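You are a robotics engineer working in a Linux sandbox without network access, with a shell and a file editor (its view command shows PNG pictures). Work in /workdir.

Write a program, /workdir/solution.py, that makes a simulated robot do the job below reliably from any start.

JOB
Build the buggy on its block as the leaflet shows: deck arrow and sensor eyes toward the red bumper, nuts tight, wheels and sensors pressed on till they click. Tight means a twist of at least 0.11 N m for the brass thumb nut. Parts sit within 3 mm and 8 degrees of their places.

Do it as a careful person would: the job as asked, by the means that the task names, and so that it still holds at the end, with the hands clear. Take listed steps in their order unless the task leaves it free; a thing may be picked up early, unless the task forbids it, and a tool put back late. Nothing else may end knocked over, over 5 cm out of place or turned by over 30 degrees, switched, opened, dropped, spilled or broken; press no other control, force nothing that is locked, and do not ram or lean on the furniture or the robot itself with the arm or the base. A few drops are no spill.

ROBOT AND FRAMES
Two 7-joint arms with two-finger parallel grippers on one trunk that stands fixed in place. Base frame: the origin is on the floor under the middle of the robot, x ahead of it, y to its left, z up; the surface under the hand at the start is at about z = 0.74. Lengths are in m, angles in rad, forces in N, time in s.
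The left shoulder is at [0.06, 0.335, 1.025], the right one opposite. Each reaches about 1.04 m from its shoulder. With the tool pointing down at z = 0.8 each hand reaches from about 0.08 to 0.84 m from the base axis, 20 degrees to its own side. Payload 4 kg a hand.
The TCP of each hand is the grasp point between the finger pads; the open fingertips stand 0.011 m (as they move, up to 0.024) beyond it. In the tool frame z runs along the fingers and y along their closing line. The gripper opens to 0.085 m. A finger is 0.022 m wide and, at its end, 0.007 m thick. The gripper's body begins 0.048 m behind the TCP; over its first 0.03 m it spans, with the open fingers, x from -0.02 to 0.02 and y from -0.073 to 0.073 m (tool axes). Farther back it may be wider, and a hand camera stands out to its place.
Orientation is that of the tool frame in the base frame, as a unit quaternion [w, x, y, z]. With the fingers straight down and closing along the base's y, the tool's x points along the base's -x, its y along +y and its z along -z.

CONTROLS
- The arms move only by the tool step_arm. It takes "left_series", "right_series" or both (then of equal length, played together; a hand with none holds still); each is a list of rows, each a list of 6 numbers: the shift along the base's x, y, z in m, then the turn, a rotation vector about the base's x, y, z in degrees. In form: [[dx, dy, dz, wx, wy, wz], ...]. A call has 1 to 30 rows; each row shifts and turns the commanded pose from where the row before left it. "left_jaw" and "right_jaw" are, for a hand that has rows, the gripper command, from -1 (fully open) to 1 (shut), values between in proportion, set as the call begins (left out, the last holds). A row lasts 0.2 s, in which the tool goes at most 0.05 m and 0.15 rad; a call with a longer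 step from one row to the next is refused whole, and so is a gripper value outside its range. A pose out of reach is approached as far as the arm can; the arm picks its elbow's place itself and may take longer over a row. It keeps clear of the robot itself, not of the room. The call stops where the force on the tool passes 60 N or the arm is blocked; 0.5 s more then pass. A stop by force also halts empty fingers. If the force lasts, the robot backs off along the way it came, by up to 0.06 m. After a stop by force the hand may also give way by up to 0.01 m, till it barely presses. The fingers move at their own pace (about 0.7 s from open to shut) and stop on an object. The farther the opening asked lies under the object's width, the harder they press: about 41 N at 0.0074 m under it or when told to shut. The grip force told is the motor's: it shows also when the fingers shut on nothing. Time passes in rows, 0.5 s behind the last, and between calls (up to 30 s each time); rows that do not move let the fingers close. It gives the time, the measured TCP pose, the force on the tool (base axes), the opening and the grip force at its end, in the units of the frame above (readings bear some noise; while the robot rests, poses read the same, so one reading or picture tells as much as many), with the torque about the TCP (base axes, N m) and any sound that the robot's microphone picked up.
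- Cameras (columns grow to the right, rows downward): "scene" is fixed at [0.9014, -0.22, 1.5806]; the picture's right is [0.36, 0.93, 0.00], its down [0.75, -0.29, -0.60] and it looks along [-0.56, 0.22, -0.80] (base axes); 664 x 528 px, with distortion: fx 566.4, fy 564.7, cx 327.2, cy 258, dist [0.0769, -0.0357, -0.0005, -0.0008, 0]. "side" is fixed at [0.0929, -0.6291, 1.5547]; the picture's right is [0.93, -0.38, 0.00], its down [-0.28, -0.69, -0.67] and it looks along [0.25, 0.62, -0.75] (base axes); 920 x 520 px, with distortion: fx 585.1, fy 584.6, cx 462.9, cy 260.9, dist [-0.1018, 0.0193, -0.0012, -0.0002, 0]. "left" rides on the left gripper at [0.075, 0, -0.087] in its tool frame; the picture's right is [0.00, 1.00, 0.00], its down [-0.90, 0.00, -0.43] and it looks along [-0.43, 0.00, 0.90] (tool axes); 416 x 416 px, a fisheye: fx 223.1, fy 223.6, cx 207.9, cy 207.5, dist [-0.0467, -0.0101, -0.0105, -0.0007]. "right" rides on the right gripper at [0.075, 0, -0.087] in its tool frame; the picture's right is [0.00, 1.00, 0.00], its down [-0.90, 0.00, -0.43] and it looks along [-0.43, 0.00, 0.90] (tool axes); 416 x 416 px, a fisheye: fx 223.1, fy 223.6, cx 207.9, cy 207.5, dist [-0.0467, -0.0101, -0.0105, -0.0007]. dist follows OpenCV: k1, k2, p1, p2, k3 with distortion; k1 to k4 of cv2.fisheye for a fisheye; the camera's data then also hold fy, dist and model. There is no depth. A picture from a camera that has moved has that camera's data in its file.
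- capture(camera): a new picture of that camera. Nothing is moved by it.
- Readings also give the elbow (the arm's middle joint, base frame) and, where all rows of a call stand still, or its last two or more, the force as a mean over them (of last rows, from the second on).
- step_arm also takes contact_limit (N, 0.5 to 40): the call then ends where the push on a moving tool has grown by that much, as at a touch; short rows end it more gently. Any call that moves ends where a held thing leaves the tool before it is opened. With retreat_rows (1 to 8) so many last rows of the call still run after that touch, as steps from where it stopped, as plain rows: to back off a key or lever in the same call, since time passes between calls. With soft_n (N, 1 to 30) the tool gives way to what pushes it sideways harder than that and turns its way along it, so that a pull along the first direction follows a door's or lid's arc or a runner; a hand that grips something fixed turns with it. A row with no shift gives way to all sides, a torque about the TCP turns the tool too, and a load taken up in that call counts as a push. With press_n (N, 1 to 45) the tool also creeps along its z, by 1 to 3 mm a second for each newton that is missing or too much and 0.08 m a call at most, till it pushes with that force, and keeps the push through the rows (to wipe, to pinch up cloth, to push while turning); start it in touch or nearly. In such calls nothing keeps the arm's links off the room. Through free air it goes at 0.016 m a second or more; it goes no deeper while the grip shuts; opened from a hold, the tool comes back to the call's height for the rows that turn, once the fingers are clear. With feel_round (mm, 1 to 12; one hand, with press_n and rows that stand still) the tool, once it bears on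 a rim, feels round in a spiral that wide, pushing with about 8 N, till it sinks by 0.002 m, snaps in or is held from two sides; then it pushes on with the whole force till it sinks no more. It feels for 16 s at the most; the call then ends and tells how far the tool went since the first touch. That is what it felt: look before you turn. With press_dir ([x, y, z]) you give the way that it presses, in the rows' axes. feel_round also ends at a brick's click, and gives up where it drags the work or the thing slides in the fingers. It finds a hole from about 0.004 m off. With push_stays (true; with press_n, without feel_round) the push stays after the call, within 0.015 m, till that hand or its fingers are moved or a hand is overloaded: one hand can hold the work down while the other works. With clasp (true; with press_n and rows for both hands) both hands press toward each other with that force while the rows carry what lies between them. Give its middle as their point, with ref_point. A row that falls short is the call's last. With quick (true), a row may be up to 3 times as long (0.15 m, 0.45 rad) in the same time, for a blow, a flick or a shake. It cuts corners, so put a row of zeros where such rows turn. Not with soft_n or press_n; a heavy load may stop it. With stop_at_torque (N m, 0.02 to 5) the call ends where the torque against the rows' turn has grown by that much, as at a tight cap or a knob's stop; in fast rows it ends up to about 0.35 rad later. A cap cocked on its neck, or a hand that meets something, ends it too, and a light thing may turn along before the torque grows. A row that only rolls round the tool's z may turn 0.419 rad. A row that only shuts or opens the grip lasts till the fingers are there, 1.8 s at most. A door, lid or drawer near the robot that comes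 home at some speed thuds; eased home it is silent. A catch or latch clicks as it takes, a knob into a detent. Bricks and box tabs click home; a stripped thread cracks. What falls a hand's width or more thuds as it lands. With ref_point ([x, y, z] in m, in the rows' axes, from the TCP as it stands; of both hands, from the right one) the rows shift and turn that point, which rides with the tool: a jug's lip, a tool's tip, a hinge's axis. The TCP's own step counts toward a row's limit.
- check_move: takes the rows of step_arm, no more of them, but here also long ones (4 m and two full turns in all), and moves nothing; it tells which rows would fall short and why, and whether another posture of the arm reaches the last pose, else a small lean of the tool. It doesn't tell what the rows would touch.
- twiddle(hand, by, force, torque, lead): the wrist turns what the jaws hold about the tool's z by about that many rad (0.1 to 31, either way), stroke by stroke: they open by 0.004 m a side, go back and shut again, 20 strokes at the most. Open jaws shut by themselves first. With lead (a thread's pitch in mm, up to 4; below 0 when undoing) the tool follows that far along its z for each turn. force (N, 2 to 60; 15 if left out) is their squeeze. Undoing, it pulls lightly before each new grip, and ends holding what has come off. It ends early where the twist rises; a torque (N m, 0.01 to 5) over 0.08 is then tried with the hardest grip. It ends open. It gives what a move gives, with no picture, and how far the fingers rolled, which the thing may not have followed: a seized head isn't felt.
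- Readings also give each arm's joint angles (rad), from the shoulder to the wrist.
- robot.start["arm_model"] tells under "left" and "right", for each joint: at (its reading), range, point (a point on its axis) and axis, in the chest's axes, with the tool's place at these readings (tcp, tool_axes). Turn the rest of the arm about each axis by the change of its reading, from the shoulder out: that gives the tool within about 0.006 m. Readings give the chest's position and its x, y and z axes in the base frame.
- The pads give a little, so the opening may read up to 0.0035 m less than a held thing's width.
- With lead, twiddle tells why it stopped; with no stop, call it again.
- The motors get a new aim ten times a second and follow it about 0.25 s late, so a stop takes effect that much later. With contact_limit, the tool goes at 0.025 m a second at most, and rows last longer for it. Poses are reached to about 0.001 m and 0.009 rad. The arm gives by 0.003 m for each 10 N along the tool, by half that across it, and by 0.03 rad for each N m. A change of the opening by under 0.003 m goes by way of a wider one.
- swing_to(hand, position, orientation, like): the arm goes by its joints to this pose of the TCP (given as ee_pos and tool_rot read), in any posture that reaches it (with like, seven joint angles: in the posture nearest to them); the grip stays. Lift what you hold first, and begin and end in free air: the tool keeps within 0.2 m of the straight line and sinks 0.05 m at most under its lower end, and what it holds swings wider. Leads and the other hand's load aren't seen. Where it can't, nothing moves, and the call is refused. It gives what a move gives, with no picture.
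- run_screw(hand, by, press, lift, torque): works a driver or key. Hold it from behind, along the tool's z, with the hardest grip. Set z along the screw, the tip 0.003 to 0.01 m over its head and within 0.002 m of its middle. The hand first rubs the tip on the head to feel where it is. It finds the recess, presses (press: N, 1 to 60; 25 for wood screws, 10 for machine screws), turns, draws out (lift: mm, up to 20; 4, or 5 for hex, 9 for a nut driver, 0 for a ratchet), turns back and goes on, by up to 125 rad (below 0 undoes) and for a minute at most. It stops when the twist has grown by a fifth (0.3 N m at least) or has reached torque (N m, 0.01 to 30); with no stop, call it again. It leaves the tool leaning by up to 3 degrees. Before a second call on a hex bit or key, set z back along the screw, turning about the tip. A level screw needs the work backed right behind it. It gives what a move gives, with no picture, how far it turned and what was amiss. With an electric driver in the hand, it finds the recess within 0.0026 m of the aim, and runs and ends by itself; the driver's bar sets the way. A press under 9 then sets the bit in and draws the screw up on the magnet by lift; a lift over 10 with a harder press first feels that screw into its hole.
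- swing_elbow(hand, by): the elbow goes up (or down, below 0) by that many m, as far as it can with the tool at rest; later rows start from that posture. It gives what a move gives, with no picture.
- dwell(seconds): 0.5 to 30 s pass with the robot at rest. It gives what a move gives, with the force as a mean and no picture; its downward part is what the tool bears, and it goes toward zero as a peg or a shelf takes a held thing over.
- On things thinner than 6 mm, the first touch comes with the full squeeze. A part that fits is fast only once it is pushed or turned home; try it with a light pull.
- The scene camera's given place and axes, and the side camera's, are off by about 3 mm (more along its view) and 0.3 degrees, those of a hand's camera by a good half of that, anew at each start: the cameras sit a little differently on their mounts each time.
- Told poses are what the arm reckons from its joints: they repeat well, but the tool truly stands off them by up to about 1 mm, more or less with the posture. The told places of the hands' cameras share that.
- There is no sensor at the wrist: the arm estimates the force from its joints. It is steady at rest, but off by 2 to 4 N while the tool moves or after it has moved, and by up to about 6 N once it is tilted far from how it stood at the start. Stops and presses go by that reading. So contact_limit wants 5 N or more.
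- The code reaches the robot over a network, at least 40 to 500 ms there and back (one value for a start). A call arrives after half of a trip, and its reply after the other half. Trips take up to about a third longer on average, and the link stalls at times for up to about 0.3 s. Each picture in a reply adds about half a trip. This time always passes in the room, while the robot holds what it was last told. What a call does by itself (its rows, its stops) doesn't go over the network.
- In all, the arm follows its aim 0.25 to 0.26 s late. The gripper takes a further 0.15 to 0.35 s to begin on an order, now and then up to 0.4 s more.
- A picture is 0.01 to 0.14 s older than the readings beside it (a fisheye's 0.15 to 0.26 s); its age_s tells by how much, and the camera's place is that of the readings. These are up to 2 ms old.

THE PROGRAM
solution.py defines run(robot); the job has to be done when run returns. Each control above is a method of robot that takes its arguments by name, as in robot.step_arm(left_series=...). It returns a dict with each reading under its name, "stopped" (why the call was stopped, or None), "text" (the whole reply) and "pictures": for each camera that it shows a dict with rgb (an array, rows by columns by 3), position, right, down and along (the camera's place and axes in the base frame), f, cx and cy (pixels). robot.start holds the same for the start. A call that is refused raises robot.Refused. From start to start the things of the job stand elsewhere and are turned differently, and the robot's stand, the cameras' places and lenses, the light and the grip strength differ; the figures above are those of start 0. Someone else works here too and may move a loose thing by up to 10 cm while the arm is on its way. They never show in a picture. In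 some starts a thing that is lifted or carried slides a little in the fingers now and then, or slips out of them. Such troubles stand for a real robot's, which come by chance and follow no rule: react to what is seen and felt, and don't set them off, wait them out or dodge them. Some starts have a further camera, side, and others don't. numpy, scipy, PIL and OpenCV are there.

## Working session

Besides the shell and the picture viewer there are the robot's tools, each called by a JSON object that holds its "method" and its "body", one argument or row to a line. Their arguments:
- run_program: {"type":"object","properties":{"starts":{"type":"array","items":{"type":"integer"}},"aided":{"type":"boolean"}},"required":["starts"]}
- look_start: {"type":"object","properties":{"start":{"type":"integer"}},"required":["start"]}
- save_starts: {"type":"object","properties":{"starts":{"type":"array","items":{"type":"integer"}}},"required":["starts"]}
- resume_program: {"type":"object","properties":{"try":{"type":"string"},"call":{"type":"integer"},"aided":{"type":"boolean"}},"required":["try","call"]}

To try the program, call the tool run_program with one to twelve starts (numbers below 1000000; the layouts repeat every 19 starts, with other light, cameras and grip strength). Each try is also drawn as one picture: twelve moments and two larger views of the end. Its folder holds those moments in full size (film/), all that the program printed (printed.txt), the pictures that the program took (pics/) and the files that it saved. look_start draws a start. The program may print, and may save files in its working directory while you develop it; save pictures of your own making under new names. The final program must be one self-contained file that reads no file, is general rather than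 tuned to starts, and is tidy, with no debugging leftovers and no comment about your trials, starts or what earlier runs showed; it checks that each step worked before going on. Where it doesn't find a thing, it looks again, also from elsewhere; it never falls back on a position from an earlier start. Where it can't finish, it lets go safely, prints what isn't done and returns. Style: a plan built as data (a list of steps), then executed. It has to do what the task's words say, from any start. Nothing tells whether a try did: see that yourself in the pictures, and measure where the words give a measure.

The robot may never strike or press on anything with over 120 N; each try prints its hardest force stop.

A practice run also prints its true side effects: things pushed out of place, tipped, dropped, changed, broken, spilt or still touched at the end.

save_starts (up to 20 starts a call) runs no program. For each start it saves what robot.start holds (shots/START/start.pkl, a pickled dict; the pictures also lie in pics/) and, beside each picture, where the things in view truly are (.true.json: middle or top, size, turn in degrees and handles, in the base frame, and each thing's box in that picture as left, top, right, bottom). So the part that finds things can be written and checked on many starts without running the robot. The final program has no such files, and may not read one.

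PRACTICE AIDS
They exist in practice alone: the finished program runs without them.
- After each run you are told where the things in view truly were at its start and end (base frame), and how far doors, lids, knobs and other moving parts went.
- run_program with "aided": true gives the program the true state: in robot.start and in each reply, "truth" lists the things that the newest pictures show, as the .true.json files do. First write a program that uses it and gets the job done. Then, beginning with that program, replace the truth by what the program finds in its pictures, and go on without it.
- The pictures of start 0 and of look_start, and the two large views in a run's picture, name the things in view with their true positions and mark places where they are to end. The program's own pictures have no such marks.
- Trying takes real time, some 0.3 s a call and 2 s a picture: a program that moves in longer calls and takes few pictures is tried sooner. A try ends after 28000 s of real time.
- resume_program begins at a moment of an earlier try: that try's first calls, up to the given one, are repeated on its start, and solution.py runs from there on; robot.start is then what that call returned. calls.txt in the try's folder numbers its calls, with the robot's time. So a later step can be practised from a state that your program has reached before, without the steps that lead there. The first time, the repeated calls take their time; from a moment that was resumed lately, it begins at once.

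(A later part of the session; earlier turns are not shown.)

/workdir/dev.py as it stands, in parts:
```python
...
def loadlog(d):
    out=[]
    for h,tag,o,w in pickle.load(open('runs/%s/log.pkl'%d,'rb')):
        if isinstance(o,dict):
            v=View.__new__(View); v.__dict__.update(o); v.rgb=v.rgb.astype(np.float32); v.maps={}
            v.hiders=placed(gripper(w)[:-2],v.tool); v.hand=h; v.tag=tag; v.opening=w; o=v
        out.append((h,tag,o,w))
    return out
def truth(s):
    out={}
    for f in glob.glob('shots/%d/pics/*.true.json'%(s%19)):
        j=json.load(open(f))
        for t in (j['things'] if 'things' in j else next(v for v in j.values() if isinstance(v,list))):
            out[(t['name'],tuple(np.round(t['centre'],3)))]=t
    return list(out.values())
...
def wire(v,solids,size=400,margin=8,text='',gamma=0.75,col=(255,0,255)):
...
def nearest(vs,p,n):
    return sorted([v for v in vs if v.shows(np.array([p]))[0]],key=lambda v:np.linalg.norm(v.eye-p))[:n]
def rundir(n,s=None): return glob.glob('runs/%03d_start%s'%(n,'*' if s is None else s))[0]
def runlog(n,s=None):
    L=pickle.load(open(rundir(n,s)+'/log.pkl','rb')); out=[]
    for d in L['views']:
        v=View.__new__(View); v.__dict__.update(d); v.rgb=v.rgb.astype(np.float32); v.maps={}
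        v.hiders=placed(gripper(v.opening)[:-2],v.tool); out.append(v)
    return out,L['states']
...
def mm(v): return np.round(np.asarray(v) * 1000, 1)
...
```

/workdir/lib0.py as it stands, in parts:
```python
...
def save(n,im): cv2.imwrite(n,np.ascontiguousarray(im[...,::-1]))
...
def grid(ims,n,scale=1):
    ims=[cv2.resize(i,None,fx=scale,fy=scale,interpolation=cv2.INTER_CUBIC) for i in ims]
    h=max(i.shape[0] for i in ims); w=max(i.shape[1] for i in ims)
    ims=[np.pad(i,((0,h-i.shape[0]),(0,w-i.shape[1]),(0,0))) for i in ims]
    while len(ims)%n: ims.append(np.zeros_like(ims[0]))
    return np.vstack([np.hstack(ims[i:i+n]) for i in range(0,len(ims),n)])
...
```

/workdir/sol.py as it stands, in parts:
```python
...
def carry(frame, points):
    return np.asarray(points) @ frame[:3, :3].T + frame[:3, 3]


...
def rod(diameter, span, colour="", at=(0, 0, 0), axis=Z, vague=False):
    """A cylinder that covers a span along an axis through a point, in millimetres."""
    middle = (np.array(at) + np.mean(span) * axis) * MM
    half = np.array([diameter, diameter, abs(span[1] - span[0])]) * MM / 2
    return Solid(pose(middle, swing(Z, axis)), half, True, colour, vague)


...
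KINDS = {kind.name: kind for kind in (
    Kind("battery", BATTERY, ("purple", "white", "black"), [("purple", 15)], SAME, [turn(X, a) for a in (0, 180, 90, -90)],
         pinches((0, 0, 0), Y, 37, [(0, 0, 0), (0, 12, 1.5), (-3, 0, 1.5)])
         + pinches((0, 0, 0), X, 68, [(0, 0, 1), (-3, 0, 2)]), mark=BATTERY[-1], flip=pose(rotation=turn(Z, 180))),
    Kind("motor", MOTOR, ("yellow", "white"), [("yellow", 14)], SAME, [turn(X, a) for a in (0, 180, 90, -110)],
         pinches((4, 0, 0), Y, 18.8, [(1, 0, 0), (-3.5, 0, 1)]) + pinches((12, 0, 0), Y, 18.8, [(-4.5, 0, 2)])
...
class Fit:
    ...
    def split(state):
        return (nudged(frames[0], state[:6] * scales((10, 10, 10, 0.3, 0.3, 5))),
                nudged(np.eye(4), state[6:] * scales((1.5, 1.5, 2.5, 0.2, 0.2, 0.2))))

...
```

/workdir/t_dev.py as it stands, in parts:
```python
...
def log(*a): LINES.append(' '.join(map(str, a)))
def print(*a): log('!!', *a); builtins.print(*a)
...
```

```bash
cd /workdir && ls runs | tail -12 && grep -E '^(!!|DONE)' runs/020_start52/detail.txt | cut -c1-170 | tail -24; cat seg.sh
```

```text
018_start34
018_start35
018_start36
018_start37
020_start39
020_start40
020_start41
020_start43
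020_start45
020_start50
020_start51
020_start52
DONE rear left spacer t548 wall1027 TRUE  deck spacer [571. -34. 786.] off [-1.2 -0.6 -0.8] yaw -169.0 tilt 0
!! rear right spacer: the spacer slipped out of the fingers
DONE rear right spacer t748 wall1313 TRUE  deck spacer [499. -34. 786.] off [-1.9 -0.9 -0.8] yaw 109.0 tilt 180
DONE check before the deck goes on t779 wall1348 
DONE deck t828 wall1410 TRUE e buggy deck [ 536. -120.  812.] off [-0.5 -0.5  9.7] yaw -90.0 tilt 0
DONE front left nut t937 wall1660 TRUE ss thumb nut [316. -93. 748.] off [-252.9  113.2  -59.3] yaw 66.0 tilt 34
DONE tightening the front left nut t983 wall1751 
DONE front right nut t1081 wall1942 TRUE ss thumb nut [316. -93. 748.] off [-180.3  111.6  -59.3] yaw 66.0 tilt 32
DONE tightening the front right nut t1116 wall2030 
!! rear left nut: the rear left nut isn't in its place
DONE rear left nut t1350 wall2501 TRUE ss thumb nut [573. -35. 806.] off [-1.1 -0.7 -1.3] yaw 36.0 tilt 0
DONE tightening the rear left nut t1394 wall2589 
DONE rear right nut t1505 wall2752 TRUE ss thumb nut [502. -32. 806.] off [ 0.5 -1.7 -1.3] yaw -27.0 tilt 180
!! tightening the rear right nut: the twist didn't rise as far as it should
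!! tightening the rear right nut: the twist didn't rise as far as it should
!! tightening the rear right nut: the twist didn't rise as far as it should
!! tightening the rear right nut: the twist didn't rise as far as it should
!! tightening the rear right nut: the twist didn't rise as far as it should
!! SKIP tightening the rear right nut
DONE setting the buggy straight for its wheels t2920 wall5411 
DONE front left wheel t2977 wall5593 TRUE d road wheel [ 604. -185.  786.] off [-2.1  0.4 -0.3] yaw 89.0 tilt 91
DONE front right wheel t3029 wall5756 TRUE d road wheel [ 471. -185.  786.] off [-0.   0.4 -0.3] yaw -91.0 tilt 91
DONE rear left wheel t3051 wall5845 TRUE d road wheel [ 602. -181.  786.] off [  -1.6 -122.3   -0.3] yaw 90.0 tilt 92
!! out of real time
#!/bin/bash
# seg.sh RUN START from to [skip]
awk "/$3/{p=1} p{print} /$4/{if(p&&c++>=${5:-0})exit}" runs/$(printf %03d $1)_start$2/detail.txt | sed -E 's/STOP stopped in row ([0-9]+) \([a-z]+ hand\): the force on the tool changed[^|]*/TOUCH\1 /; s/step_ //' | cut -c1-${W:-170}
```

```bash
cd /workdir && W=210 ./seg.sh 020 52 'STEP 18' 'SKIP' | grep -v '^STATE' | head -90
```

```text
awk: fatal: cannot open file `runs/016_start52/detail.txt' for reading: No such file or directory
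```

```bash
cd /workdir && W=260 ./seg.sh 20 52 'STEP 18' 'STEP 19' 2 | grep -v '^STATE' | head -70
```

```text
STEP 18 rear right nut
 plan nut (577.7 1.4 756.0) yaw -102.1 tilt 90.0 0.0s None
 plan nut (577.7 1.4 756.0) yaw -102.1 tilt 90.0 0.0s None
 plan nut (577.7 1.4 756.0) yaw -102.1 tilt 90.0 0.1s None
 plan nut (577.7 1.4 756.0) yaw -102.1 tilt 90.0 4.8s left cost 5.5 grip 1.5 m5 pick [579.9  11.5 775.2] y78 l[-15.   3.] place [473.5  70.  775. ] y0 l[  0. -45.]
  #591 t1405 r n14  -> [ 420.6 -540.1 1060. ] w23.6 F[-0.2 -1.9  0.9]  
  #592 t1409 swing r n0 position=[0.42, -0.54, 1.06] -> [ 420.2 -540.3 1060.2] w23.6 F[-0.3 -0.4  0.8]  
  #596 t1416 l n24 jaw=0.39 -> [582.   22.4 818.8] w26.4 F[0.3 0.2 0.6]  
  #597 look 115 pick<move_aside<<genexpr> [582.   22.4 818.8] y78 l[-14.   3.]
    ? hover nut (578.0 1.3 756.0) yaw -102.4 tilt 90.0 0.62
  #598 t1418 l n2  -> [582.9  18.3 803.7] w26.4 F[ 0.5  0.4 -0.1]  
  #599 t1421 l n8 limit=8 -> [580.3  11.  775.4] w26.4 F[ 0.6 -0.5  1.1]  
  #600 t1422 l n1 jaw=1.0 -> [580.7  11.  775.9] w14.4 F[ 0.6 -0.5  0.7]  
  #601 t1424 l n2  -> [581.   11.2 795.4] w14.4 F[ 0.5 -1.1 -0.6]  
  #603 t1429 l n19  -> [473.6  70.2 794.9] w14.4 F[ 0.2 -1.8 -2. ]  
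  #604 t1432 l n12 limit=5 -> [473.7  70.6 776.3] w14.4 F[-0.5 -1.3 -0.6] TOUCH12 
  #605 t1434 l n1 jaw=0.5 -> [473.7  70.6 776.3] w21.2 F[ 0.1 -1.1 -1.5]  
  #606 t1437 l n6  -> [441.6  70.2 807.6] w21.2 F[ 0.9 -1.5 -1. ]  
  #608 t1443 l n11 jaw=-1.0 -> [437.3  53.1 889.8] w85.3 F[ 0.9 -1.8 -1.9]  
  #609 look 116 looks<look_at<find [437.3  53.1 889.8] y20 l[  7. -19.]
  #611 t1449 l n23 jaw=-1.0 -> [525.4  38.  889.1] w85.3 F[ 2.1 -1.5 -0.7]  
  #612 look 117 looks<look_at<find [525.4  38.  889.1] y140 l[13. 15.]
  #614 t1456 l n23 jaw=-1.0 -> [494.8 121.1 889.3] w85.3 F[ 0.4 -0.2 -0.4]  
  #615 look 118 looks<look_at<find [494.8 121.1 889.3] y-100 l[-20.   3.]
 candidates nut 1 0.5s
    ? nut (482.2 69.9 753.3) yaw -89.9 tilt 0.0 0.76
 plan nut (482.2 69.9 753.3) yaw -90.0 tilt 0.0 0.4s left cost 0.3 grip 0.0 m5 pick [482.2  69.9 774.5] y150 l[-0. -0.] place [502.6 -31.3 828.5] y133 l[0. 0.]
  #619 t1464 l n21 jaw=0.39 -> [481.9  70.2 819.3] w26.0 F[ 1.3 -1.2 -1. ]  
  #620 look 119 pick<fetch<screw_on [481.9  70.2 819.3] y150 l[-0.  0.]
    ? hover nut (481.7 70.2 753.3) yaw -90.0 tilt 0.0 0.70
  #621 t1466 l n1  -> [481.8  70.8 804.3] w26.0 F[ 1.6 -0.2  0.4]  
  #622 t1468 l n8 limit=8 -> [481.8  70.6 775. ] w26.0 F[-0.1 -1.6  0.1]  
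  #623 t1470 l n1 jaw=1.0 -> [481.8  70.5 774.8] w15.2 F[-0.1 -1.2  0.8]  
  #624 t1471 l n2  -> [481.   69.9 795.1] w15.2 F[ 0.1 -0.6 -1.9]  
  #626 t1474 l n8  -> [503.2 -31.3 859.3] w15.2 F[ 0.7 -0.3 -0.9]  
  #627 look 120 take_aim<insert<screw_on [503.2 -31.3 859.3] y133 l[0. 0.]
    ? sag 0.00
    ? track 0.50 581
 buggy True [-0.6 -0.4  0. ] mm [0.  0.  0.1] deg (534.9 -119.0 775.3) yaw -92.0 tilt 0.0 0.2s
  #628 t1476 l n4  -> [501.8 -31.1 840.2] w15.2 F[ 0.3 -1.6 -0.3]  
  #629 t1478 l n1  -> [502.  -30.9 836.1] w15.2 F[ 1.4 -1.2  0.2]  
  #630 t1479 l n5 limit=6 -> [501.7 -32.4 827.4] w15.2 F[ 0.8 -0.7  1.7]  
  #631 t1481 l n2  -> [502.2 -32.5 833.5] w15.2 F[ 0.5 -0.6 -1.5]  
  #632 t1482 l n4  -> [502.4 -31.8 859.1] w15.2 F[ 0.5 -1.6 -2.2]  
  #633 look 121 take_aim<insert<screw_on [502.4 -31.8 859.1] y133 l[0. 0.]
    ? sag 0.00
    ? track 0.51 586
 buggy True [0. 0. 0.] mm [0. 0. 0.] deg (535.0 -119.0 775.3) yaw -92.0 tilt 0.0 0.2s
  #634 t1485 l n4  -> [501.4 -32.  839.9] w15.2 F[ 0.8 -1.5 -1.1]  
  #635 t1486 l n1  -> [501.8 -31.4 836.2] w15.2 F[ 0.9 -1.4 -1.7]  
  #636 t1488 l n5 limit=6 -> [502.2 -31.7 832.9] w15.2 F[ 0.1 -1.6 -0.4] TOUCH5 
 inserted [0.3 0.1 4.1] mm [-0.2 -0.1  0. ] deg
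  #637 t1490 l n7  -> [503.  -31.  833.1] w15.2 F[ 1.1  0.4 -0.8]  
  #638 t1496 l n18 jaw=0.48 -> [501.8 -31.2 832.4] w22.4 F[ 0.8 -2.3  0. ]  
  #639 t1502 l n17 jaw=0.69 -> [501.5 -31.2 833.4] w13.6 F[-0.3  0.3  1.4]  
  #640 t1503 l n1 jaw=0.52 -> [501.6 -31.2 832. ] w20.4 F[ 0.6 -0.6 -0.2]  
  #641 t1505 l n6  -> [501.3 -32.  877.2] w20.4 F[ 0.1 -0.8 -0.4]  
  #642 look 122 screw_on<build<main [501.3 -32.  877.2] y5 l[-0. -0.]
    ? track 0.37 800
 buggy True [-0.3  1.5  0. ] mm [0.  0.  0.1] deg (534.7 -117.5 775.3) yaw -91.9 tilt 0.0 0.2s
    ? in place? rear right nut [ 0.1 -1.5 -0.2] mm [-0.3  0.1 -0. ] deg 0.54
DONE rear right nut t1505 wall2752 TRUE ss thumb nut [502. -32. 806.] off [ 0.5 -1.7 -1.3] yaw -27.0 tilt 180
STEP 19 tightening the rear right nut
  #643 t1507 l n2  -> [501.4 -30.4 848.7] w20.4 F[ 0.5 -0.4 -0.3]  
  #644 t1509 l n5 limit=8 -> [501.3 -30.2 828.6] w20.4 F[ 0.4 -1.8 -1.2]  
  #645 t1569 twidd l n0 by=15 force=15 torque=0.18 lead=0.7 -> [502.1 -31.8 828.7] w22.4 F[ 0.8 -1.  -0.3]  fingers rolled: 13.614 | strokes: 5
  #646 t1640 twidd l n0 by=15 force=15 torque=0.18 lead=0.7 -> [502.5 -31.6 829.2] w22.4 F[ 1.1 -0.2  0. ]  fingers rolled: 14.992 | strokes: 6
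  #647 t1711 twidd l n0 by=15 force=15 torque=0.18 lead=0.7 -> [503.8 -30.6 829.8] w22.4 F[ 1.3 -1.7 -0.5]  fingers rolled: 14.992 | strokes: 6
  #648 t1770 twidd l n0 by=15 force=15 torque=0.18 lead=0.7 -> [503.8 -29.3 831.4] w22.4 F[ 1.2 -0.6 -0.6]  fingers rolled: 13.963 | strokes: 5
  #649 t1772 l n6  -> [503.3 -29.2 876. ] w22.4 F[ 0.5 -1.3 -0.4]  
```

```bash
cd /workdir && grep -h 'DONE.* nut .*TRUE' runs/01[4-9]*/detail.txt runs/020*/detail.txt | awk '{print $NF}' | sort | uniq -c; grep 'DONE.* nut .*TRUE.*tilt 1[0-9][0-9]' runs/*/detail.txt | cut -c1-190; python - <<'E'
from dev import *
for s in range(19):
    print(s,[(t.get('tilt'),round(t['centre'][2],3)) for t in truth(s) if 'nut' in t['name']],end=' ')
print([t for t in truth(14) if 'nut' in t['name']][:1])
E
```

```text
     74 0
      1 16
      1 180
      1 26
      1 32
      1 34
runs/020_start52/detail.txt:DONE rear right nut t1505 wall2752 TRUE ss thumb nut [502. -32. 806.] off [ 0.5 -1.7 -1.3] yaw -27.0 tilt 180
0 [(0, 0.745), (0, 0.753)] 1 [(0, 0.753), (0, 0.753)] 2 [(0, 0.753), (29, 0.748)] 3 [(0, 0.753), (0, 0.753)] 4 [(0, 0.745), (0, 0.753)] 5 [(0, 0.753), (0, 0.753)] 6 [(0, 0.753), (0, 0.753)] 7 [(0, 0.745), (0, 0.753)] 8 [(0, 0.753), (0, 0.753)] 9 [(0, 0.745), (0, 0.745)] 10 [(0, 0.753), (0, 0.745)] 11 [(0, 0.753), (0, 0.753)] 12 [(0, 0.753), (0, 0.753)] 13 [(0, 0.745), (0, 0.745)] 14 [(0, 0.753), (35, 0.748)] 15 [(0, 0.753), (0, 0.753)] 16 [(0, 0.753), (0, 0.753)] 17 [(0, 0.753), (0, 0.753)] 18 [(0, 0.753), (0, 0.753)] [{'name': 'brass thumb nut', 'centre': [0.326, -0.409, 0.753], 'size': [0.016, 0.016, 0.01], 'yaw': 105.0, 'tilt': 0, 'foot_top_z': [0.748, 0.758], 'box': [22, 83, 31, 95]}]
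```

```bash
cd /workdir && W=200 ./seg.sh 20 52 'STEP 16' 'DONE rear left nut' | grep -v '^STATE' | head -64; W=150 ./seg.sh 20 52 'STEP 19' 'SKIP' | grep -E 'twidd|in place|!!' | head -30
```

```text
STEP 16 rear left nut
 plan nut (316.6 -92.6 745.3) yaw -90.0 tilt 0.0 6.3s right cost 2.6 grip 1.5 m5 pick [311.6 -92.6 766.5] y-180 l[-0. -0.] place [571.5 -37.6 828.5] y-153 l[0. 0.]
  #493 t1131 r n26 jaw=0.39 -> [310.9 -93.4 811.4] w26.4 F[ 0.4 -0.8  0.1]  
  #494 look 94 pick<fetch<screw_on [310.9 -93.4 811.4] y180 l[-0.  0.]
    ? hover nut (316.7 -92.5 745.3) yaw -90.0 tilt 0.0 0.93
  #495 t1132 r n1  -> [311.9 -92.6 796.3] w26.4 F[-0.3 -0.2  1.4]  
  #496 t1135 r n8 limit=8 -> [312.6 -92.8 766.5] w26.4 F[0.5 0.2 1.6]  
  #497 t1137 r n1 jaw=1.0 -> [312.6 -92.7 766.6] w14.4 F[ 0.3 -0.4  1.7]  
  #498 t1138 r n2  -> [311.3 -92.6 786.5] w14.4 F[ 0.7 -0.8 -0.3]  
  #500 t1141 r n11  -> [571.9 -37.3 858.7] w14.4 F[-0.1 -1.1  0.6]  
  #501 look 95 take_aim<insert<screw_on [571.9 -37.3 858.7] y-153 l[ 0. -0.]
    ? sag 0.00
    ? track 0.42 436
 buggy True [-0.4 -0.   0. ] mm [0.  0.  0.6] deg (535.7 -119.6 775.3) yaw -92.0 tilt 0.0 0.2s
  #502 t1144 r n4  -> [570.5 -36.7 840.4] w14.4 F[ 0.  -1.   0.9]  
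  #503 t1145 r n1  -> [571.  -36.6 835.8] w14.4 F[0.2 0.2 1.5]  
  #504 t1147 r n5 limit=6 -> [570.8 -36.7 834.1] w14.4 F[ 0.4 -0.6  1.6] TOUCH5 
 inserted [-0.1  0.1  5.5] mm [0.1 0.  0. ] deg
  #505 t1150 r n7  -> [570.8 -36.6 833.3] w14.4 F[ 0.2 -0.6  0.4]  
  #506 t1155 r n18 jaw=0.5 -> [571.4 -36.8 831.9] w21.6 F[-0.4 -1.8  0.2]  
  #507 t1161 r n17 jaw=0.71 -> [570.9 -37.  831.7] w12.4 F[-0.5  0.1  1. ]  
  #508 t1162 r n1 jaw=0.54 -> [570.9 -36.9 831.4] w19.6 F[-1.  -0.2  1. ]  
  #509 t1164 r n6  -> [570.9 -37.  876.8] w19.6 F[-0.1 -0.9  0.2]  
  #510 look 96 screw_on<build<main [570.9 -37.  876.8] y75 l[ 0. -0.]
    ? track 0.53 512
 buggy True [-0.   0.2  0. ] mm [ 0.   0.  -0.2] deg (535.6 -119.4 775.3) yaw -92.2 tilt 0.0 0.2s
    ? in place? rear left nut [-2.3  2.   0.2] mm [-0.1 -0.1 -0. ] deg 0.02
  #512 t1170 r n10 jaw=-1.0 -> [578.2 -52.4 854.2] w85.3 F[ 0.1 -0.1  1.2]  
  #513 look 97 looks<look_at<is_seated [578.2 -52.4 854.2] y100 l[20.  3.]
  #515 t1176 r n22 jaw=-1.0 -> [574.3 -33.7 856.9] w85.3 F[-0.7 -0.6  1.8]  
  #516 look 98 looks<look_at<is_seated [574.3 -33.7 856.9] y-140 l[-0. -0.]
  #518 t1182 r n22 jaw=-1.0 -> [558.9 -28.6 854.1] w85.3 F[ 0.7 -0.9  2.1]  
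  #519 look 99 looks<look_at<is_seated [558.9 -28.6 854.1] y-20 l[ -7. -19.]
    ? track 0.36 2157
 buggy True [ 0.  -0.1  0. ] mm [0.  0.  0.1] deg (535.7 -119.5 775.3) yaw -92.1 tilt 0.0 0.7s
    ? in place? rear left nut [-0.6  2.1 -0.2] mm [-0. -0.  0.] deg 0.00
!! rear left nut: the rear left nut isn't in its place
  #521 t1190 r n24 jaw=-1.0 -> [ 534.5 -118.6  895.3] w85.3 F[ 0.  -0.4  1.3]  
  #522 look 100 looks<look_at<recover [ 534.5 -118.6  895.3] y-160 l[-0.  0.]
    ? track 0.47 759
 buggy True [0.5 0.1 0. ] mm [ 0.   0.  -0.1] deg (536.2 -119.4 775.3) yaw -92.1 tilt 0.0 0.2s
STEP 16 rear left nut
  #524 t1196 r n19 jaw=-1.0 -> [578.2 -50.7 853.7] w85.3 F[-0.3  0.6  0.1]  
  #525 look 101 looks<look_at<is_seated [578.2 -50.7 853.7] y100 l[20.  3.]
  #527 t1202 r n22 jaw=-1.0 -> [574.3 -34.5 857.3] w85.3 F[ 0.4 -0.9  1. ]  
  #528 look 102 looks<look_at<is_seated [574.3 -34.5 857.3] y-140 l[0. 0.]
  #530 t1208 r n22 jaw=-1.0 -> [558.4 -29.1 854.5] w85.3 F[-0.3  0.5  1.4]  
  #531 look 103 looks<look_at<is_seated [558.4 -29.1 854.5] y-20 l[ -7. -19.]
    ? track 0.39 2163
 buggy True [-0.4 -0.1  0. ] mm [0. 0. 0.] deg (535.8 -119.5 775.3) yaw -92.1 tilt 0.0 0.7s
    ? in place? rear left nut [ 0.5 -0.8 -0.7] mm [ 0.   0.1 -0. ] deg 0.00
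  #533 t1212 r n5 jaw=-1.0 -> [525.8 -17.9 889.7] w85.3 F[-0.8 -0.2  1.6]  
  #534 look 104 looks<look_at<find [525.8 -17.9 889.7] y-20 l[ -7. -19.]
  #536 t1218 r n22 jaw=-1.0 -> [574.8 -35.6 898.4] w85.3 F[-0.3 -0.9  1.2]  
  #537 look 105 looks<look_at<find [574.8 -35.6 898.4] y-140 l[ 0. -0.]
  #539 t1225 r n22 jaw=-1.0 -> [583.  -86.  888.8] w85.3 F[ 1.  -1.2  1. ]  
  #540 look 106 looks<look_at<find [583.  -86.  888.8] y100 l[20.  4.]
 candidates nut 1 0.7s
    ? nut (577.7 1.4 756.0) yaw -56.6 tilt 90.0 0.66
 plan nut (577.7 1.4 756.0) yaw -102.1 tilt 90.0 0.0s None
 plan nut (327.0 -409.0 753.3) yaw -90.0 tilt 0.0 0.3s right cost 5.0 grip 0.0 m5 pick [ 327.  -409.   774.5] y165 l[-0. -0.] place [574.9 -34.9 828.5] y-152 l[ 0. -0.]
  #544 t1232 r n16 jaw=0.39 -> [ 327.2 -409.3  819.4] w25.6 F[1.  0.3 1.9]  
  #545 look 107 pick<fetch<screw_on [ 327.2 -409.3  819.4] y165 l[-0. -0.]
    ? hover nut (327.0 -409.8 753.3) yaw -90.0 tilt 0.0 0.85
  #645 t1569 twidd l n0 by=15 force=15 torque=0.18 lead=0.7 -> [502.1 -31.8 828.7] w22.4 F[ 0.8 -1.  -0.3]  fingers rolled: 13.614 | strokes: 5
  #646 t1640 twidd l n0 by=15 force=15 torque=0.18 lead=0.7 -> [502.5 -31.6 829.2] w22.4 F[ 1.1 -0.2  0. ]  fingers rolled: 14.992 | strokes: 6
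  #647 t1711 twidd l n0 by=15 force=15 torque=0.18 lead=0.7 -> [503.8 -30.6 829.8] w22.4 F[ 1.3 -1.7 -0.5]  fingers rolled: 14.992 | strokes: 6
  #648 t1770 twidd l n0 by=15 force=15 torque=0.18 lead=0.7 -> [503.8 -29.3 831.4] w22.4 F[ 1.2 -0.6 -0.6]  fingers rolled: 13.963 | strokes: 5
    ? in place? rear right nut [-0.3  0.4 -0.2] mm [0.1 0.  0. ] deg 0.27
    ? in place? rear right nut [ 0.2 -0.1 -0.8] mm [ 0.2 -0.1 -0. ] deg 0.43
!! tightening the rear right nut: the twist didn't rise as far as it should
  #670 t1880 twidd r n0 by=15 force=15 torque=0.18 lead=0.7 -> [503.7 -29.8 829.8] w22.4 F[-0.6 -0.8  1.4]  fingers rolled: 14.992 | strokes: 6
  #671 t1950 twidd r n0 by=15 force=15 torque=0.18 lead=0.7 -> [502.8 -29.5 830.5] w22.4 F[ 0.3 -1.9  1.2]  fingers rolled: 14.992 | strokes: 6
  #672 t2011 twidd r n0 by=15 force=15 torque=0.18 lead=0.7 -> [503.1 -29.9 831.4] w22.4 F[ 0.2 -2.1  1.4]  fingers rolled: 14.137 | strokes: 6
  #673 t2082 twidd r n0 by=15 force=15 torque=0.18 lead=0.7 -> [501.5 -30.7 832.3] w22.4 F[ 0.4 -1.4  1. ]  fingers rolled: 14.992 | strokes: 6
    ? in place? rear right nut [ 0.1 -1.2 -0.4] mm [-0.2  0.   0. ] deg 0.62
!! tightening the rear right nut: the twist didn't rise as far as it should
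  #684 t2161 twidd r n0 by=15 force=15 torque=0.18 lead=0.7 -> [503.  -28.4 830.4] w24.0 F[ 0.  -0.9  1.3]  fingers rolled: 14.992 | strokes: 6
  #685 t2231 twidd r n0 by=15 force=15 torque=0.18 lead=0.7 -> [502.3 -28.3 831.9] w23.2 F[ 0.2 -2.   1.2]  fingers rolled: 14.992 | strokes: 6
  #686 t2292 twidd r n0 by=15 force=15 torque=0.18 lead=0.7 -> [501.5 -28.1 832.7] w23.2 F[ 0.5 -1.7  1.5]  fingers rolled: 14.137 | strokes: 6
  #687 t2359 twidd r n0 by=15 force=15 torque=0.18 lead=0.7 -> [501.2 -28.4 832.8] w24.0 F[ 1.2 -1.4  0.7]  fingers rolled: 12.566 | strokes: 5
    ? in place? rear right nut [-0.5 -0.8 -0.1] mm [-0.2 -0.1  0. ] deg 0.61
!! tightening the rear right nut: the twist didn't rise as far as it should
  #698 t2439 twidd r n0 by=15 force=15 torque=0.18 lead=0.7 -> [500.7 -29.2 828.7] w24.0 F[ 0.4 -2.4  2.5]  fingers rolled: 14.992 | strokes: 6
  #699 t2499 twidd r n0 by=15 force=15 torque=0.18 lead=0.7 -> [501.2 -30.1 830. ] w23.6 F[ 1.  -2.2  1.4]  fingers rolled: 13.439 | strokes: 5
  #700 t2569 twidd r n0 by=15 force=15 torque=0.18 lead=0.7 -> [502.2 -30.9 831. ] w22.4 F[ 0.9 -0.8  2.1]  fingers rolled: 14.992 | strokes: 6
  #701 t2640 twidd r n0 by=15 force=15 torque=0.18 lead=0.7 -> [501.6 -30.6 833.1] w22.4 F[ 0.7 -0.9  0.4]  fingers rolled: 14.992 | strokes: 6
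    ? in place? rear right nut [-0.2 -0.9 -0.2] mm [-0.  -0.1 -0. ] deg 0.61
!! tightening the rear right nut: the twist didn't rise as far as it should
  #712 t2718 twidd r n0 by=15 force=15 torque=0.18 lead=0.7 -> [501.9 -31.3 829.8] w24.0 F[ 0.4 -1.1  1.3]  fingers rolled: 14.992 | strokes: 6
  #713 t2788 twidd r n0 by=15 force=15 torque=0.18 lead=0.7 -> [501.9 -31.3 831.3] w23.6 F[ 0.5 -0.9  1.3]  fingers rolled: 14.992 | strokes: 6
  #714 t2848 twidd r n0 by=15 force=15 torque=0.18 lead=0.7 -> [501.1 -31.3 832.5] w22.4 F[ 1.4 -1.5  0.2]  fingers rolled: 14.137 | strokes: 6
  #715 t2892 twidd r n0 by=15 force=15 torque=0.18 lead=0.7 -> [501.  -31.2 835.2] w0.0 F[-0.2 -0.9  1.2] STOP the grip shut on nothing fingers rolled
    ? in place? rear right nut [-0.2 -1.5 -0. ] mm [ 0.  -0.1 -0. ] deg 0.37
```

```bash
cd /workdir && grep -nE '\? (close )?nut' runs/020_start52/detail.txt | head -8; grep -E '\? (close |hover )?nut' runs/020_start40/detail.txt | head -14; cat > m12.py <<'E'
from dev import *
vs,S=runlog(20,52); k=KINDS['nut']; ims=[]
def crop(v,p,t):
    return wire(v,[rod(22,(-0.01,0.01),'',np.array(p))],250,2,t,col=(0,0,0))
p=(316.6,-92.6,747)
for v in nearest(vs[:60],np.array(p)/1000,4)+[vs[94]]: ims.append(crop(v,p,'%d %s'%(vs.index(v),v.tag[1])))
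ims.append(crop(vs[95],carry(vs[95].tool,[0,0,.021])*1000,'95 hand'))
ims.append(crop(vs[107],(327,-409,755),'107 up'))
for i in (116,117,118,119): ims.append(crop(vs[i],(482,70,755),'%d down'%i))
ims.append(crop(vs[120],carry(vs[120].tool,[0,0,.021])*1000,'120 hand down'))
ims.append(crop(vs[108],carry(vs[108].tool,[0,0,.021])*1000,'108 hand up'))
for i in (104,105,106,115): ims.append(crop(vs[i],(578,1.4,756),'%d side'%i))
save('v/a.png',grid(ims,6))
E
python m12.py
```

```text
77:    ? nut (410.9 -315.3 753.3) yaw -89.9 tilt 0.0 0.83
78:    ? nut (316.6 -92.6 745.3) yaw -89.9 tilt 0.0 0.70
79:    ? nut (327.0 -409.0 753.3) yaw -90.0 tilt 0.0 0.66
80:    ? nut (478.8 -230.3 753.3) yaw -89.9 tilt 0.0 0.65
724:    ? nut (577.7 1.4 756.0) yaw -56.6 tilt 90.0 0.66
816:    ? nut (482.2 69.9 753.3) yaw -89.9 tilt 0.0 0.76
    ? nut (443.5 -154.2 753.2) yaw -90.0 tilt 0.0 0.71
    ? nut (353.7 -292.5 753.2) yaw -89.9 tilt 0.0 0.69
    ? nut (461.0 -63.1 753.2) yaw -90.0 tilt 0.0 0.65
    ? nut (674.0 -100.9 746.1) yaw -90.7 tilt 6.2 0.63
    ? close nut (673.0 -102.0 746.5) yaw -91.5 tilt 26.3 0.69
    ? hover nut (443.4 -154.4 753.2) yaw -90.0 tilt 0.0 0.86
    ? hover nut (460.9 -64.0 753.2) yaw -90.0 tilt 0.0 0.69
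    ? hover nut (354.0 -292.4 753.2) yaw -90.0 tilt 0.0 0.80
    ? hover nut (671.5 -101.9 746.5) yaw 1.4 tilt 26.3 0.58
    ? hover nut (485.0 118.2 752.9) yaw -90.0 tilt 0.2 0.89
```

View /workdir/v/a.png

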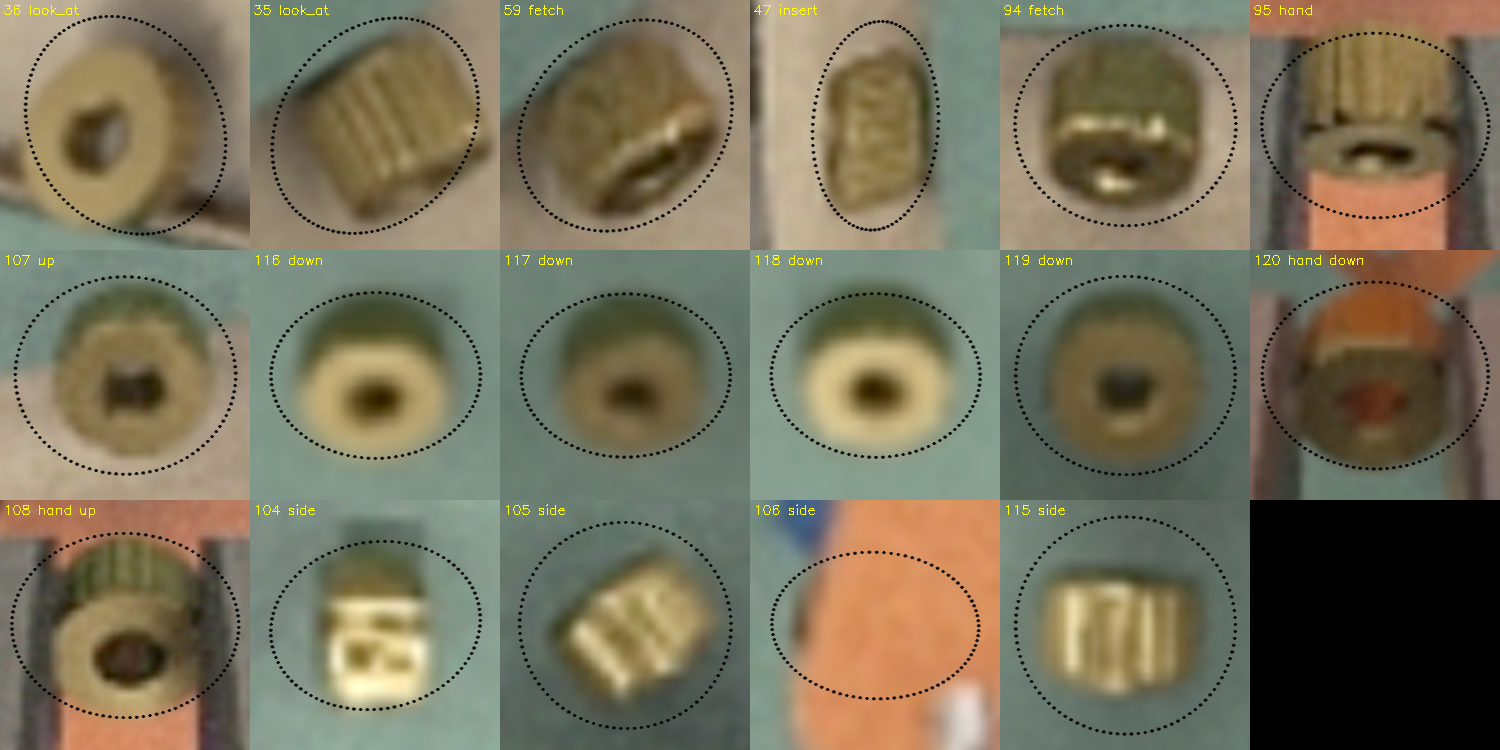

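```bash
cd /workdir && grep -E -B3 -A0 "isn't where" runs/020_start43/detail.txt | cut -c1-150 | grep -E 'hover|look|!!'; echo; grep -E 'hover|^!!' runs/020_start43/detail.txt | awk '{printf "%s %s | ", $3,$NF}'; echo; grep -E "\? (close )?(wheel|sonar|scanner|nut)" runs/020_start43/detail.txt | cut -c1-100; grep -B3 "isn't where" runs/020_start50/detail.txt | cut -c1-150;  W=150 ./seg.sh 20 40 "STEP 4" "!!" | tail -9
```

```text
  #484 look 91 pick<fetch<screw_on [ 365.5 -185.5  819.3] y-150 l[0. 0.]
    ? hover nut (358.1 -188.6 753.3) yaw -90.0 tilt 0.2 0.90
!! rear right nut: the nut isn't where it was
  #551 look 102 pick<fetch<click [ 622.2 -252.9  827.2] y-180 l[ 0. 15.]
    ? hover wheel (602.7 -254.6 778.2) yaw 179.7 tilt 90.0 0.62
!! front left wheel: the wheel isn't where it was
  #606 look 113 pick<fetch<click [ 608.5 -349.   829.2] y-180 l[0. 0.]
    ? hover wheel (603.1 -347.9 778.3) yaw 1.5 tilt 90.0 0.62
!! front right wheel: the wheel isn't where it was
  #755 look 136 pick<fetch<click [ 581.3 -233.7  806.1] y74 l[ 43. -13.]
    ? hover sonar (591.5 -181.6 760.3) yaw 114.8 tilt 90.0 0.75
!! sonar: the sonar isn't where it was
  #792 look 144 pick<fetch<click [596.1 284.7 817. ] y-180 l[-0. -0.]
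    ? hover scanner (594.8 285.1 748.4) yaw -90.0 tilt 0.5 0.00
!! scanner: the scanner isn't where it was

[] [] | battery 0.64 | motor 0.83 | motor 0.83 | motor 0.82 | motor 0.82 | spacer 0.93 | spacer 0.76 | spacer 0.91 | spacer 0.46 | spacer 0.91 | deck 0.84 | nut 0.89 | nut 0.86 | nut 0.81 | nut 0.42 | nut 0.90 | right was | nut 0.89 | wheel 0.62 | left was | wheel 0.61 | wheel 0.62 | right was | wheel 0.64 | wheel 0.53 | wheel 0.51 | sonar 0.75 | the was | sonar 0.79 | scanner 0.00 | the was | scanner 0.70 | 
    ? wheel (610.1 -347.4 778.1) yaw 176.2 tilt 90.0 0.68
    ? wheel (608.9 -253.1 778.1) yaw 2.6 tilt 90.0 0.66
    ? wheel (610.4 212.2 778.1) yaw 171.6 tilt 90.0 0.56
    ? wheel (610.5 116.9 778.1) yaw 163.2 tilt 90.0 0.55
    ? wheel (266.1 -92.2 770.1) yaw -112.4 tilt 90.0 0.22
    ? wheel (278.0 69.8 770.1) yaw 84.1 tilt 90.0 0.18
    ? scanner (597.0 284.9 749.2) yaw -83.7 tilt 0.0 0.56
    ? scanner (617.2 -259.8 785.3) yaw -90.1 tilt 180.0 0.33
    ? scanner (597.3 113.6 770.3) yaw 31.6 tilt 90.0 0.31
    ? scanner (619.7 220.4 785.3) yaw -90.1 tilt 180.0 0.28
    ? sonar (595.8 -182.5 760.3) yaw 73.9 tilt 90.0 0.81
    ? nut (367.8 -241.4 753.3) yaw -90.0 tilt 0.0 0.81
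    ? nut (634.7 -149.1 753.3) yaw -89.9 tilt 0.0 0.79
    ? nut (427.1 -449.4 745.3) yaw -90.0 tilt 0.0 0.76
    ? nut (362.1 -350.4 753.3) yaw -90.0 tilt 0.0 0.65
    ? close wheel (609.3 -348.1 778.3) yaw 6.4 tilt 90.0 0.70
    ? close wheel (608.9 -253.2 778.2) yaw 175.9 tilt 90.0 0.74
    ? close wheel (608.8 212.0 777.2) yaw -120.1 tilt 93.2 0.53
    ? close scanner (596.8 285.0 748.4) yaw -83.4 tilt 0.5 0.53
    ? close wheel (609.0 117.1 777.1) yaw -100.4 tilt 93.1 0.53
    ? nut (358.3 -188.9 753.3) yaw -89.9 tilt 0.0 0.86
    ? wheel (601.6 -347.8 778.1) yaw 152.1 tilt 90.0 0.60
    ? wheel (603.1 -254.3 778.1) yaw 173.2 tilt 90.0 0.59
    ? close wheel (602.8 -254.5 778.2) yaw 175.2 tilt 90.0 0.72
    ? wheel (602.3 -347.8 778.1) yaw 172.7 tilt 90.0 0.61
    ? close wheel (602.0 -348.4 778.2) yaw 73.8 tilt 90.0 0.71
    ? sonar (591.4 -181.7 760.3) yaw -100.1 tilt 90.0 0.70
    ? in place? sonar [ 0.3  0.2 -0.2] mm [0.1 0.2 0.6] deg 0.39
    ? scanner (609.4 320.5 751.2) yaw 70.0 tilt 30.0 0.36
    ? scanner (612.4 320.6 751.2) yaw 105.3 tilt 30.0 0.27
    ? close scanner (609.8 320.9 749.3) yaw 80.4 tilt 30.3 0.49
    ? in place? scanner [-0.1  0.1 -1.6] mm [0.2 0.2 0. ] deg 0.59
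    ? in place? sonar [-0.2  0.  -1.5] mm [-0.7  0.3  1.1] deg 0.42
    ? in place? scanner [ 0.2 -0.  -1.3] mm [-0.1  0.5 -0. ] deg 0.40
  #284 t481 step_ r n20 jaw=0.48 -> [379.8 -46.9 826. ] w22.0 F[-0.9 -2.4  1. ]  
  #285 look 69 pick<fetch<lay [379.8 -46.9 826. ] y-135 l[ 0. -0.]
    ? hover spacer (379.5 -47.2 760.0) yaw -90.2 tilt 0.0 0.00
!! front left spacer: the spacer isn't where it was
  #234 t388 l n20 jaw=0.32 -> [522.7 218.4 830.7] w29.2 F[-0.4 -0.8 -0.3]  
  #235 look 61 pick<fetch<lay [522.7 218.4 830.7] y91 l[-0. -0.]
    ? hover motor (521.7 215.3 759.2) yaw 91.6 tilt 180.0 0.90
  #236 t389 l n1  -> [522.4 219.4 816.3] w29.2 F[-0.3 -0.4 -0.1]  
  #237 t392 l n8 limit=8 -> [521.8 219.1 786.3] w29.2 F[-0.8  0.3 -1.9]  
  #238 t393 l n1 jaw=1.0 -> [522.1 219.1 786.6] w0.0 F[-0.9 -0.2 -1.8]  
  #239 t394 l n1 jaw=0.32 -> [522.1 219.  786.6] w28.9 F[-1.   0.1 -1.8]  
  #240 t396 l n4  -> [522.2 219.2 830.8] w28.9 F[-0.3 -1.  -1.9]  
!! rear left motor: the fingers didn't get hold of the motor
```

```bash
cd /workdir && cat > m13.py <<'E'
from dev import *
import sys
n,s=map(int,sys.argv[1].split(':')); L=pickle.load(open(rundir(n,s)+'/log.pkl','rb'))
for name in sys.argv[2:]:
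    last=None
    for c,T in L['truths']:
        cur=sorted(tuple(int(round(x*1000)) for x in t['centre'])+(t.get('tilt'),) for t in T or [] if name in t['name'])
        new=[a for a in cur if last is None or min([np.linalg.norm(np.subtract(a[:3],b[:3])) for b in last]+[99])>2.1]
        if new: print(name,c,new,end='; '); last=(last or [])+new
    print()
E
python m13.py 20:43 wheel scanner ultra sonar; python m13.py 20:40 motor;  python m13.py 20:50 spacer; grep -E '^STATE s' runs/020_start43/detail.txt | awk '{printf "%s@%s ",$2,$4}'
```

```text
wheel 4 [(611, 117, 778, 90), (611, 212, 778, 90), (612, -348, 778, 90), (612, -253, 778, 90)]; wheel 484 [(604, -348, 778, 90), (605, -255, 778, 90)]; wheel 590 [(624, -130, 798, 90)]; wheel 598 [(603, -133, 786, 91)]; wheel 644 [(445, -132, 798, 90)]; wheel 652 [(470, -133, 786, 91), (606, -136, 786, 91)]; wheel 673 [(629, -12, 799, 93)]; wheel 679 [(607, -134, 786, 91)]; wheel 687 [(473, -133, 786, 91), (608, -11, 786, 92), (609, -133, 786, 92)]; wheel 702 [(466, -131, 786, 92), (602, -131, 786, 92), (602, -9, 786, 92)]; wheel 719 [(447, -7, 800, 93)]; wheel 725 [(468, -130, 786, 91), (604, -130, 786, 91)]; wheel 733 [(470, -129, 786, 91), (471, -7, 786, 92), (606, -131, 786, 91), (606, -8, 786, 92)]; wheel 749 [(466, -8, 786, 92)]; 



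motor 4 [(461, 110, 759, 90), (461, 215, 759, 90), (528, 110, 759, 90), (528, 215, 759, 90)]; motor 205 [(584, -110, 818, 90)]; motor 211 [(583, -111, 786, 90)]; motor 223 [(488, -110, 818, 90)]; motor 229 [(488, -110, 786, 90)]; motor 243 [(542, 153, 759, 90)]; motor 265 [(583, -29, 819, 90)]; motor 271 [(583, -30, 786, 90)]; motor 283 [(487, -30, 819, 90)]; motor 289 [(488, -30, 786, 90)]; motor 476 [(490, -31, 786, 90)]; motor 519 [(584, -32, 786, 90)]; motor 566 [(582, -114, 786, 90)]; motor 611 [(585, -34, 786, 90)]; motor 640 [(491, -113, 786, 91), (494, -33, 786, 90), (586, -116, 786, 91), (588, -36, 786, 90)]; motor 681 [(490, -109, 786, 91), (585, -108, 786, 91)]; motor 700 [(584, -28, 786, 92)]; motor 707 [(491, -29, 786, 92), (587, -107, 786, 91)]; motor 712 [(586, -27, 786, 92)]; 
spacer 4 [(286, -441, 759, 0), (304, 229, 751, 0), (379, -47, 759, 0), (529, 145, 759, 0)]; spacer 94 [(414, 11, 759, 0)]; spacer 309 [(520, -206, 845, 0)]; spacer 321 [(522, -206, 786, 0)]; spacer 333 [(449, -206, 845, 1)]; spacer 339 [(449, -207, 786, 0)]; spacer 352 [(522, -34, 844, 0)]; spacer 358 [(521, -35, 786, 0)]; spacer 370 [(450, -35, 845, 2)]; spacer 376 [(449, -35, 786, 0)]; spacer 488 [(452, -206, 786, 0), (454, -34, 786, 0), (526, -34, 786, 0)]; spacer 493 [(524, -207, 786, 0)]; spacer 528 [(452, -33, 786, 0)]; spacer 533 [(524, -33, 786, 0)]; spacer 609 [(450, -205, 786, 0), (522, -32, 786, 0)]; spacer 656 [(525, -36, 786, 0)]; spacer 664 [(453, -209, 786, 0), (455, -37, 786, 0), (525, -210, 786, 0), (527, -38, 786, 0)]; spacer 746 [(453, -204, 786, 0), (458, -32, 786, 0), (530, -35, 786, 0)]; 
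s0@0 s1@129 s2@148 s3@167 s4@185 s5@204 s6@222 s7@241 s8@259 s9@277 s10@316 s11@325 s12@351 s13@384 s14@389 s15@422 s16@427 s17@460 s18@465 s18+@487 s19@529 s20@534 s21@546 s21+@554 s22@600 s22+@609 s23@654 s24@689 s24+@689 s25@735 s26@749 s26+@758 s27@786 s27+@795 s28@833 s29@833 
```

```bash
cd /workdir && awk '/^STEP 16/{p=1} p{print} /^STEP 17/{exit}' runs/020_start43/detail.txt | cut -c1-190 | head -22; python - <<'E'
from dev import *
L=pickle.load(open(rundir(20,43)+'/log.pkl','rb'))
for c,T in L['truths']:
    if 400<c<500: print(c,[(t['name'][-5:],mm(t['centre']).astype(int).tolist()) for t in T if 'wheel' in t['name'] and t['centre'][1]<-.2])
E
```

```text
STEP 16 rear left nut
 plan nut (362.1 -350.4 753.3) yaw -90.0 tilt 0.0 6.7s None
 plan nut (427.1 -449.4 745.3) yaw -90.0 tilt 0.0 0.3s right cost 0.7 grip 0.0 m5 pick [ 427.1 -449.4  766.5] y165 l[ 0. -0.] place [575.4  15.7 828.5] y-152 l[ 0. -0.]
  #431 t840 step_ r n12 jaw=0.39 -> [ 427.3 -449.2  811.1] w26.5 F[-0.3 -0.4  2.2]  
  #432 look 86 pick<fetch<screw_on [ 427.3 -449.2  811.1] y165 l[-0. -0.]
    ? hover nut (427.7 -449.6 745.3) yaw -90.0 tilt 0.0 0.81
  #433 t841 step_ r n1  -> [ 427.8 -450.2  796.5] w26.5 F[ 0.4 -0.3  1. ]  
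  #434 t843 step_ r n8 limit=8 -> [ 427.4 -450.   766. ] w26.5 F[ 0.2 -1.   0.6]  
  #435 t844 step_ r n1 jaw=1.0 -> [ 427.6 -449.9  766.4] w15.2 F[ 0.7 -1.1  0.6]  
  #436 t845 step_ r n2  -> [ 426.9 -450.   786.4] w15.2 F[ 1.9 -1.1  0.2]  
  #438 t849 step_ r n17  -> [576.4  15.6 858.7] w15.2 F[ 2.  -0.6  1.5]  
STATE i16 call 438 t 849.3
  #439 look 87 take_aim<insert<screw_on [576.4  15.6 858.7] y-152 l[0. 0.]
    ? sag 0.00
    ? track 0.42 399
 buggy True [-0.6 -0.5  0. ] mm [0.  0.  0.1] deg (535.6 -69.3 775.3) yaw -92.1 tilt 0.0 0.2s
  #440 t851 step_ r n4  -> [575.2  15.1 839.2] w15.2 F[1.8 0.6 1.1]  
  #441 t852 step_ r n1  -> [574.2  15.7 836.2] w15.2 F[ 1.3 -0.8  2.6]  
  #442 t854 step_ r n5 limit=6 -> [575.4  15.4 831.9] w15.2 F[ 0.7 -0.7  1.9] STOP stopped in row 5 (right hand): the force on the tool changed by as much as was asked; the  
 inserted [0.7 0.1 3.5] mm [ 0.1  0.  -0. ] deg
  #443 t856 step_ r n7  -> [574.8  14.8 831.6] w15.2 F[ 0.2 -1.2  1.6]  
  #444 t862 step_ r n18 jaw=0.48 -> [574.6  15.2 831.3] w21.8 F[ 0.4 -0.1  1.9]  
401 [('wheel', [612, -253, 778]), ('wheel', [612, -348, 778])]
422 [('wheel', [612, -253, 778]), ('wheel', [612, -348, 778])]
427 [('wheel', [612, -253, 778]), ('wheel', [612, -348, 778])]
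432 [('wheel', [612, -253, 778]), ('wheel', [612, -348, 778])]
439 [('wheel', [612, -253, 778]), ('wheel', [612, -348, 778])]
460 [('wheel', [612, -253, 778]), ('wheel', [612, -348, 778])]
465 [('wheel', [612, -253, 778]), ('wheel', [612, -348, 778])]
470 [('wheel', [612, -253, 778]), ('wheel', [612, -348, 778])]
484 [('wheel', [605, -255, 778]), ('wheel', [604, -348, 778])]
487 [('wheel', [605, -255, 778]), ('wheel', [604, -348, 778])]
490 [('wheel', [605, -255, 778]), ('wheel', [604, -348, 778])]
493 [('wheel', [605, -255, 778]), ('wheel', [604, -348, 778])]
496 [('wheel', [605, -255, 778]), ('wheel', [604, -348, 778])]
```

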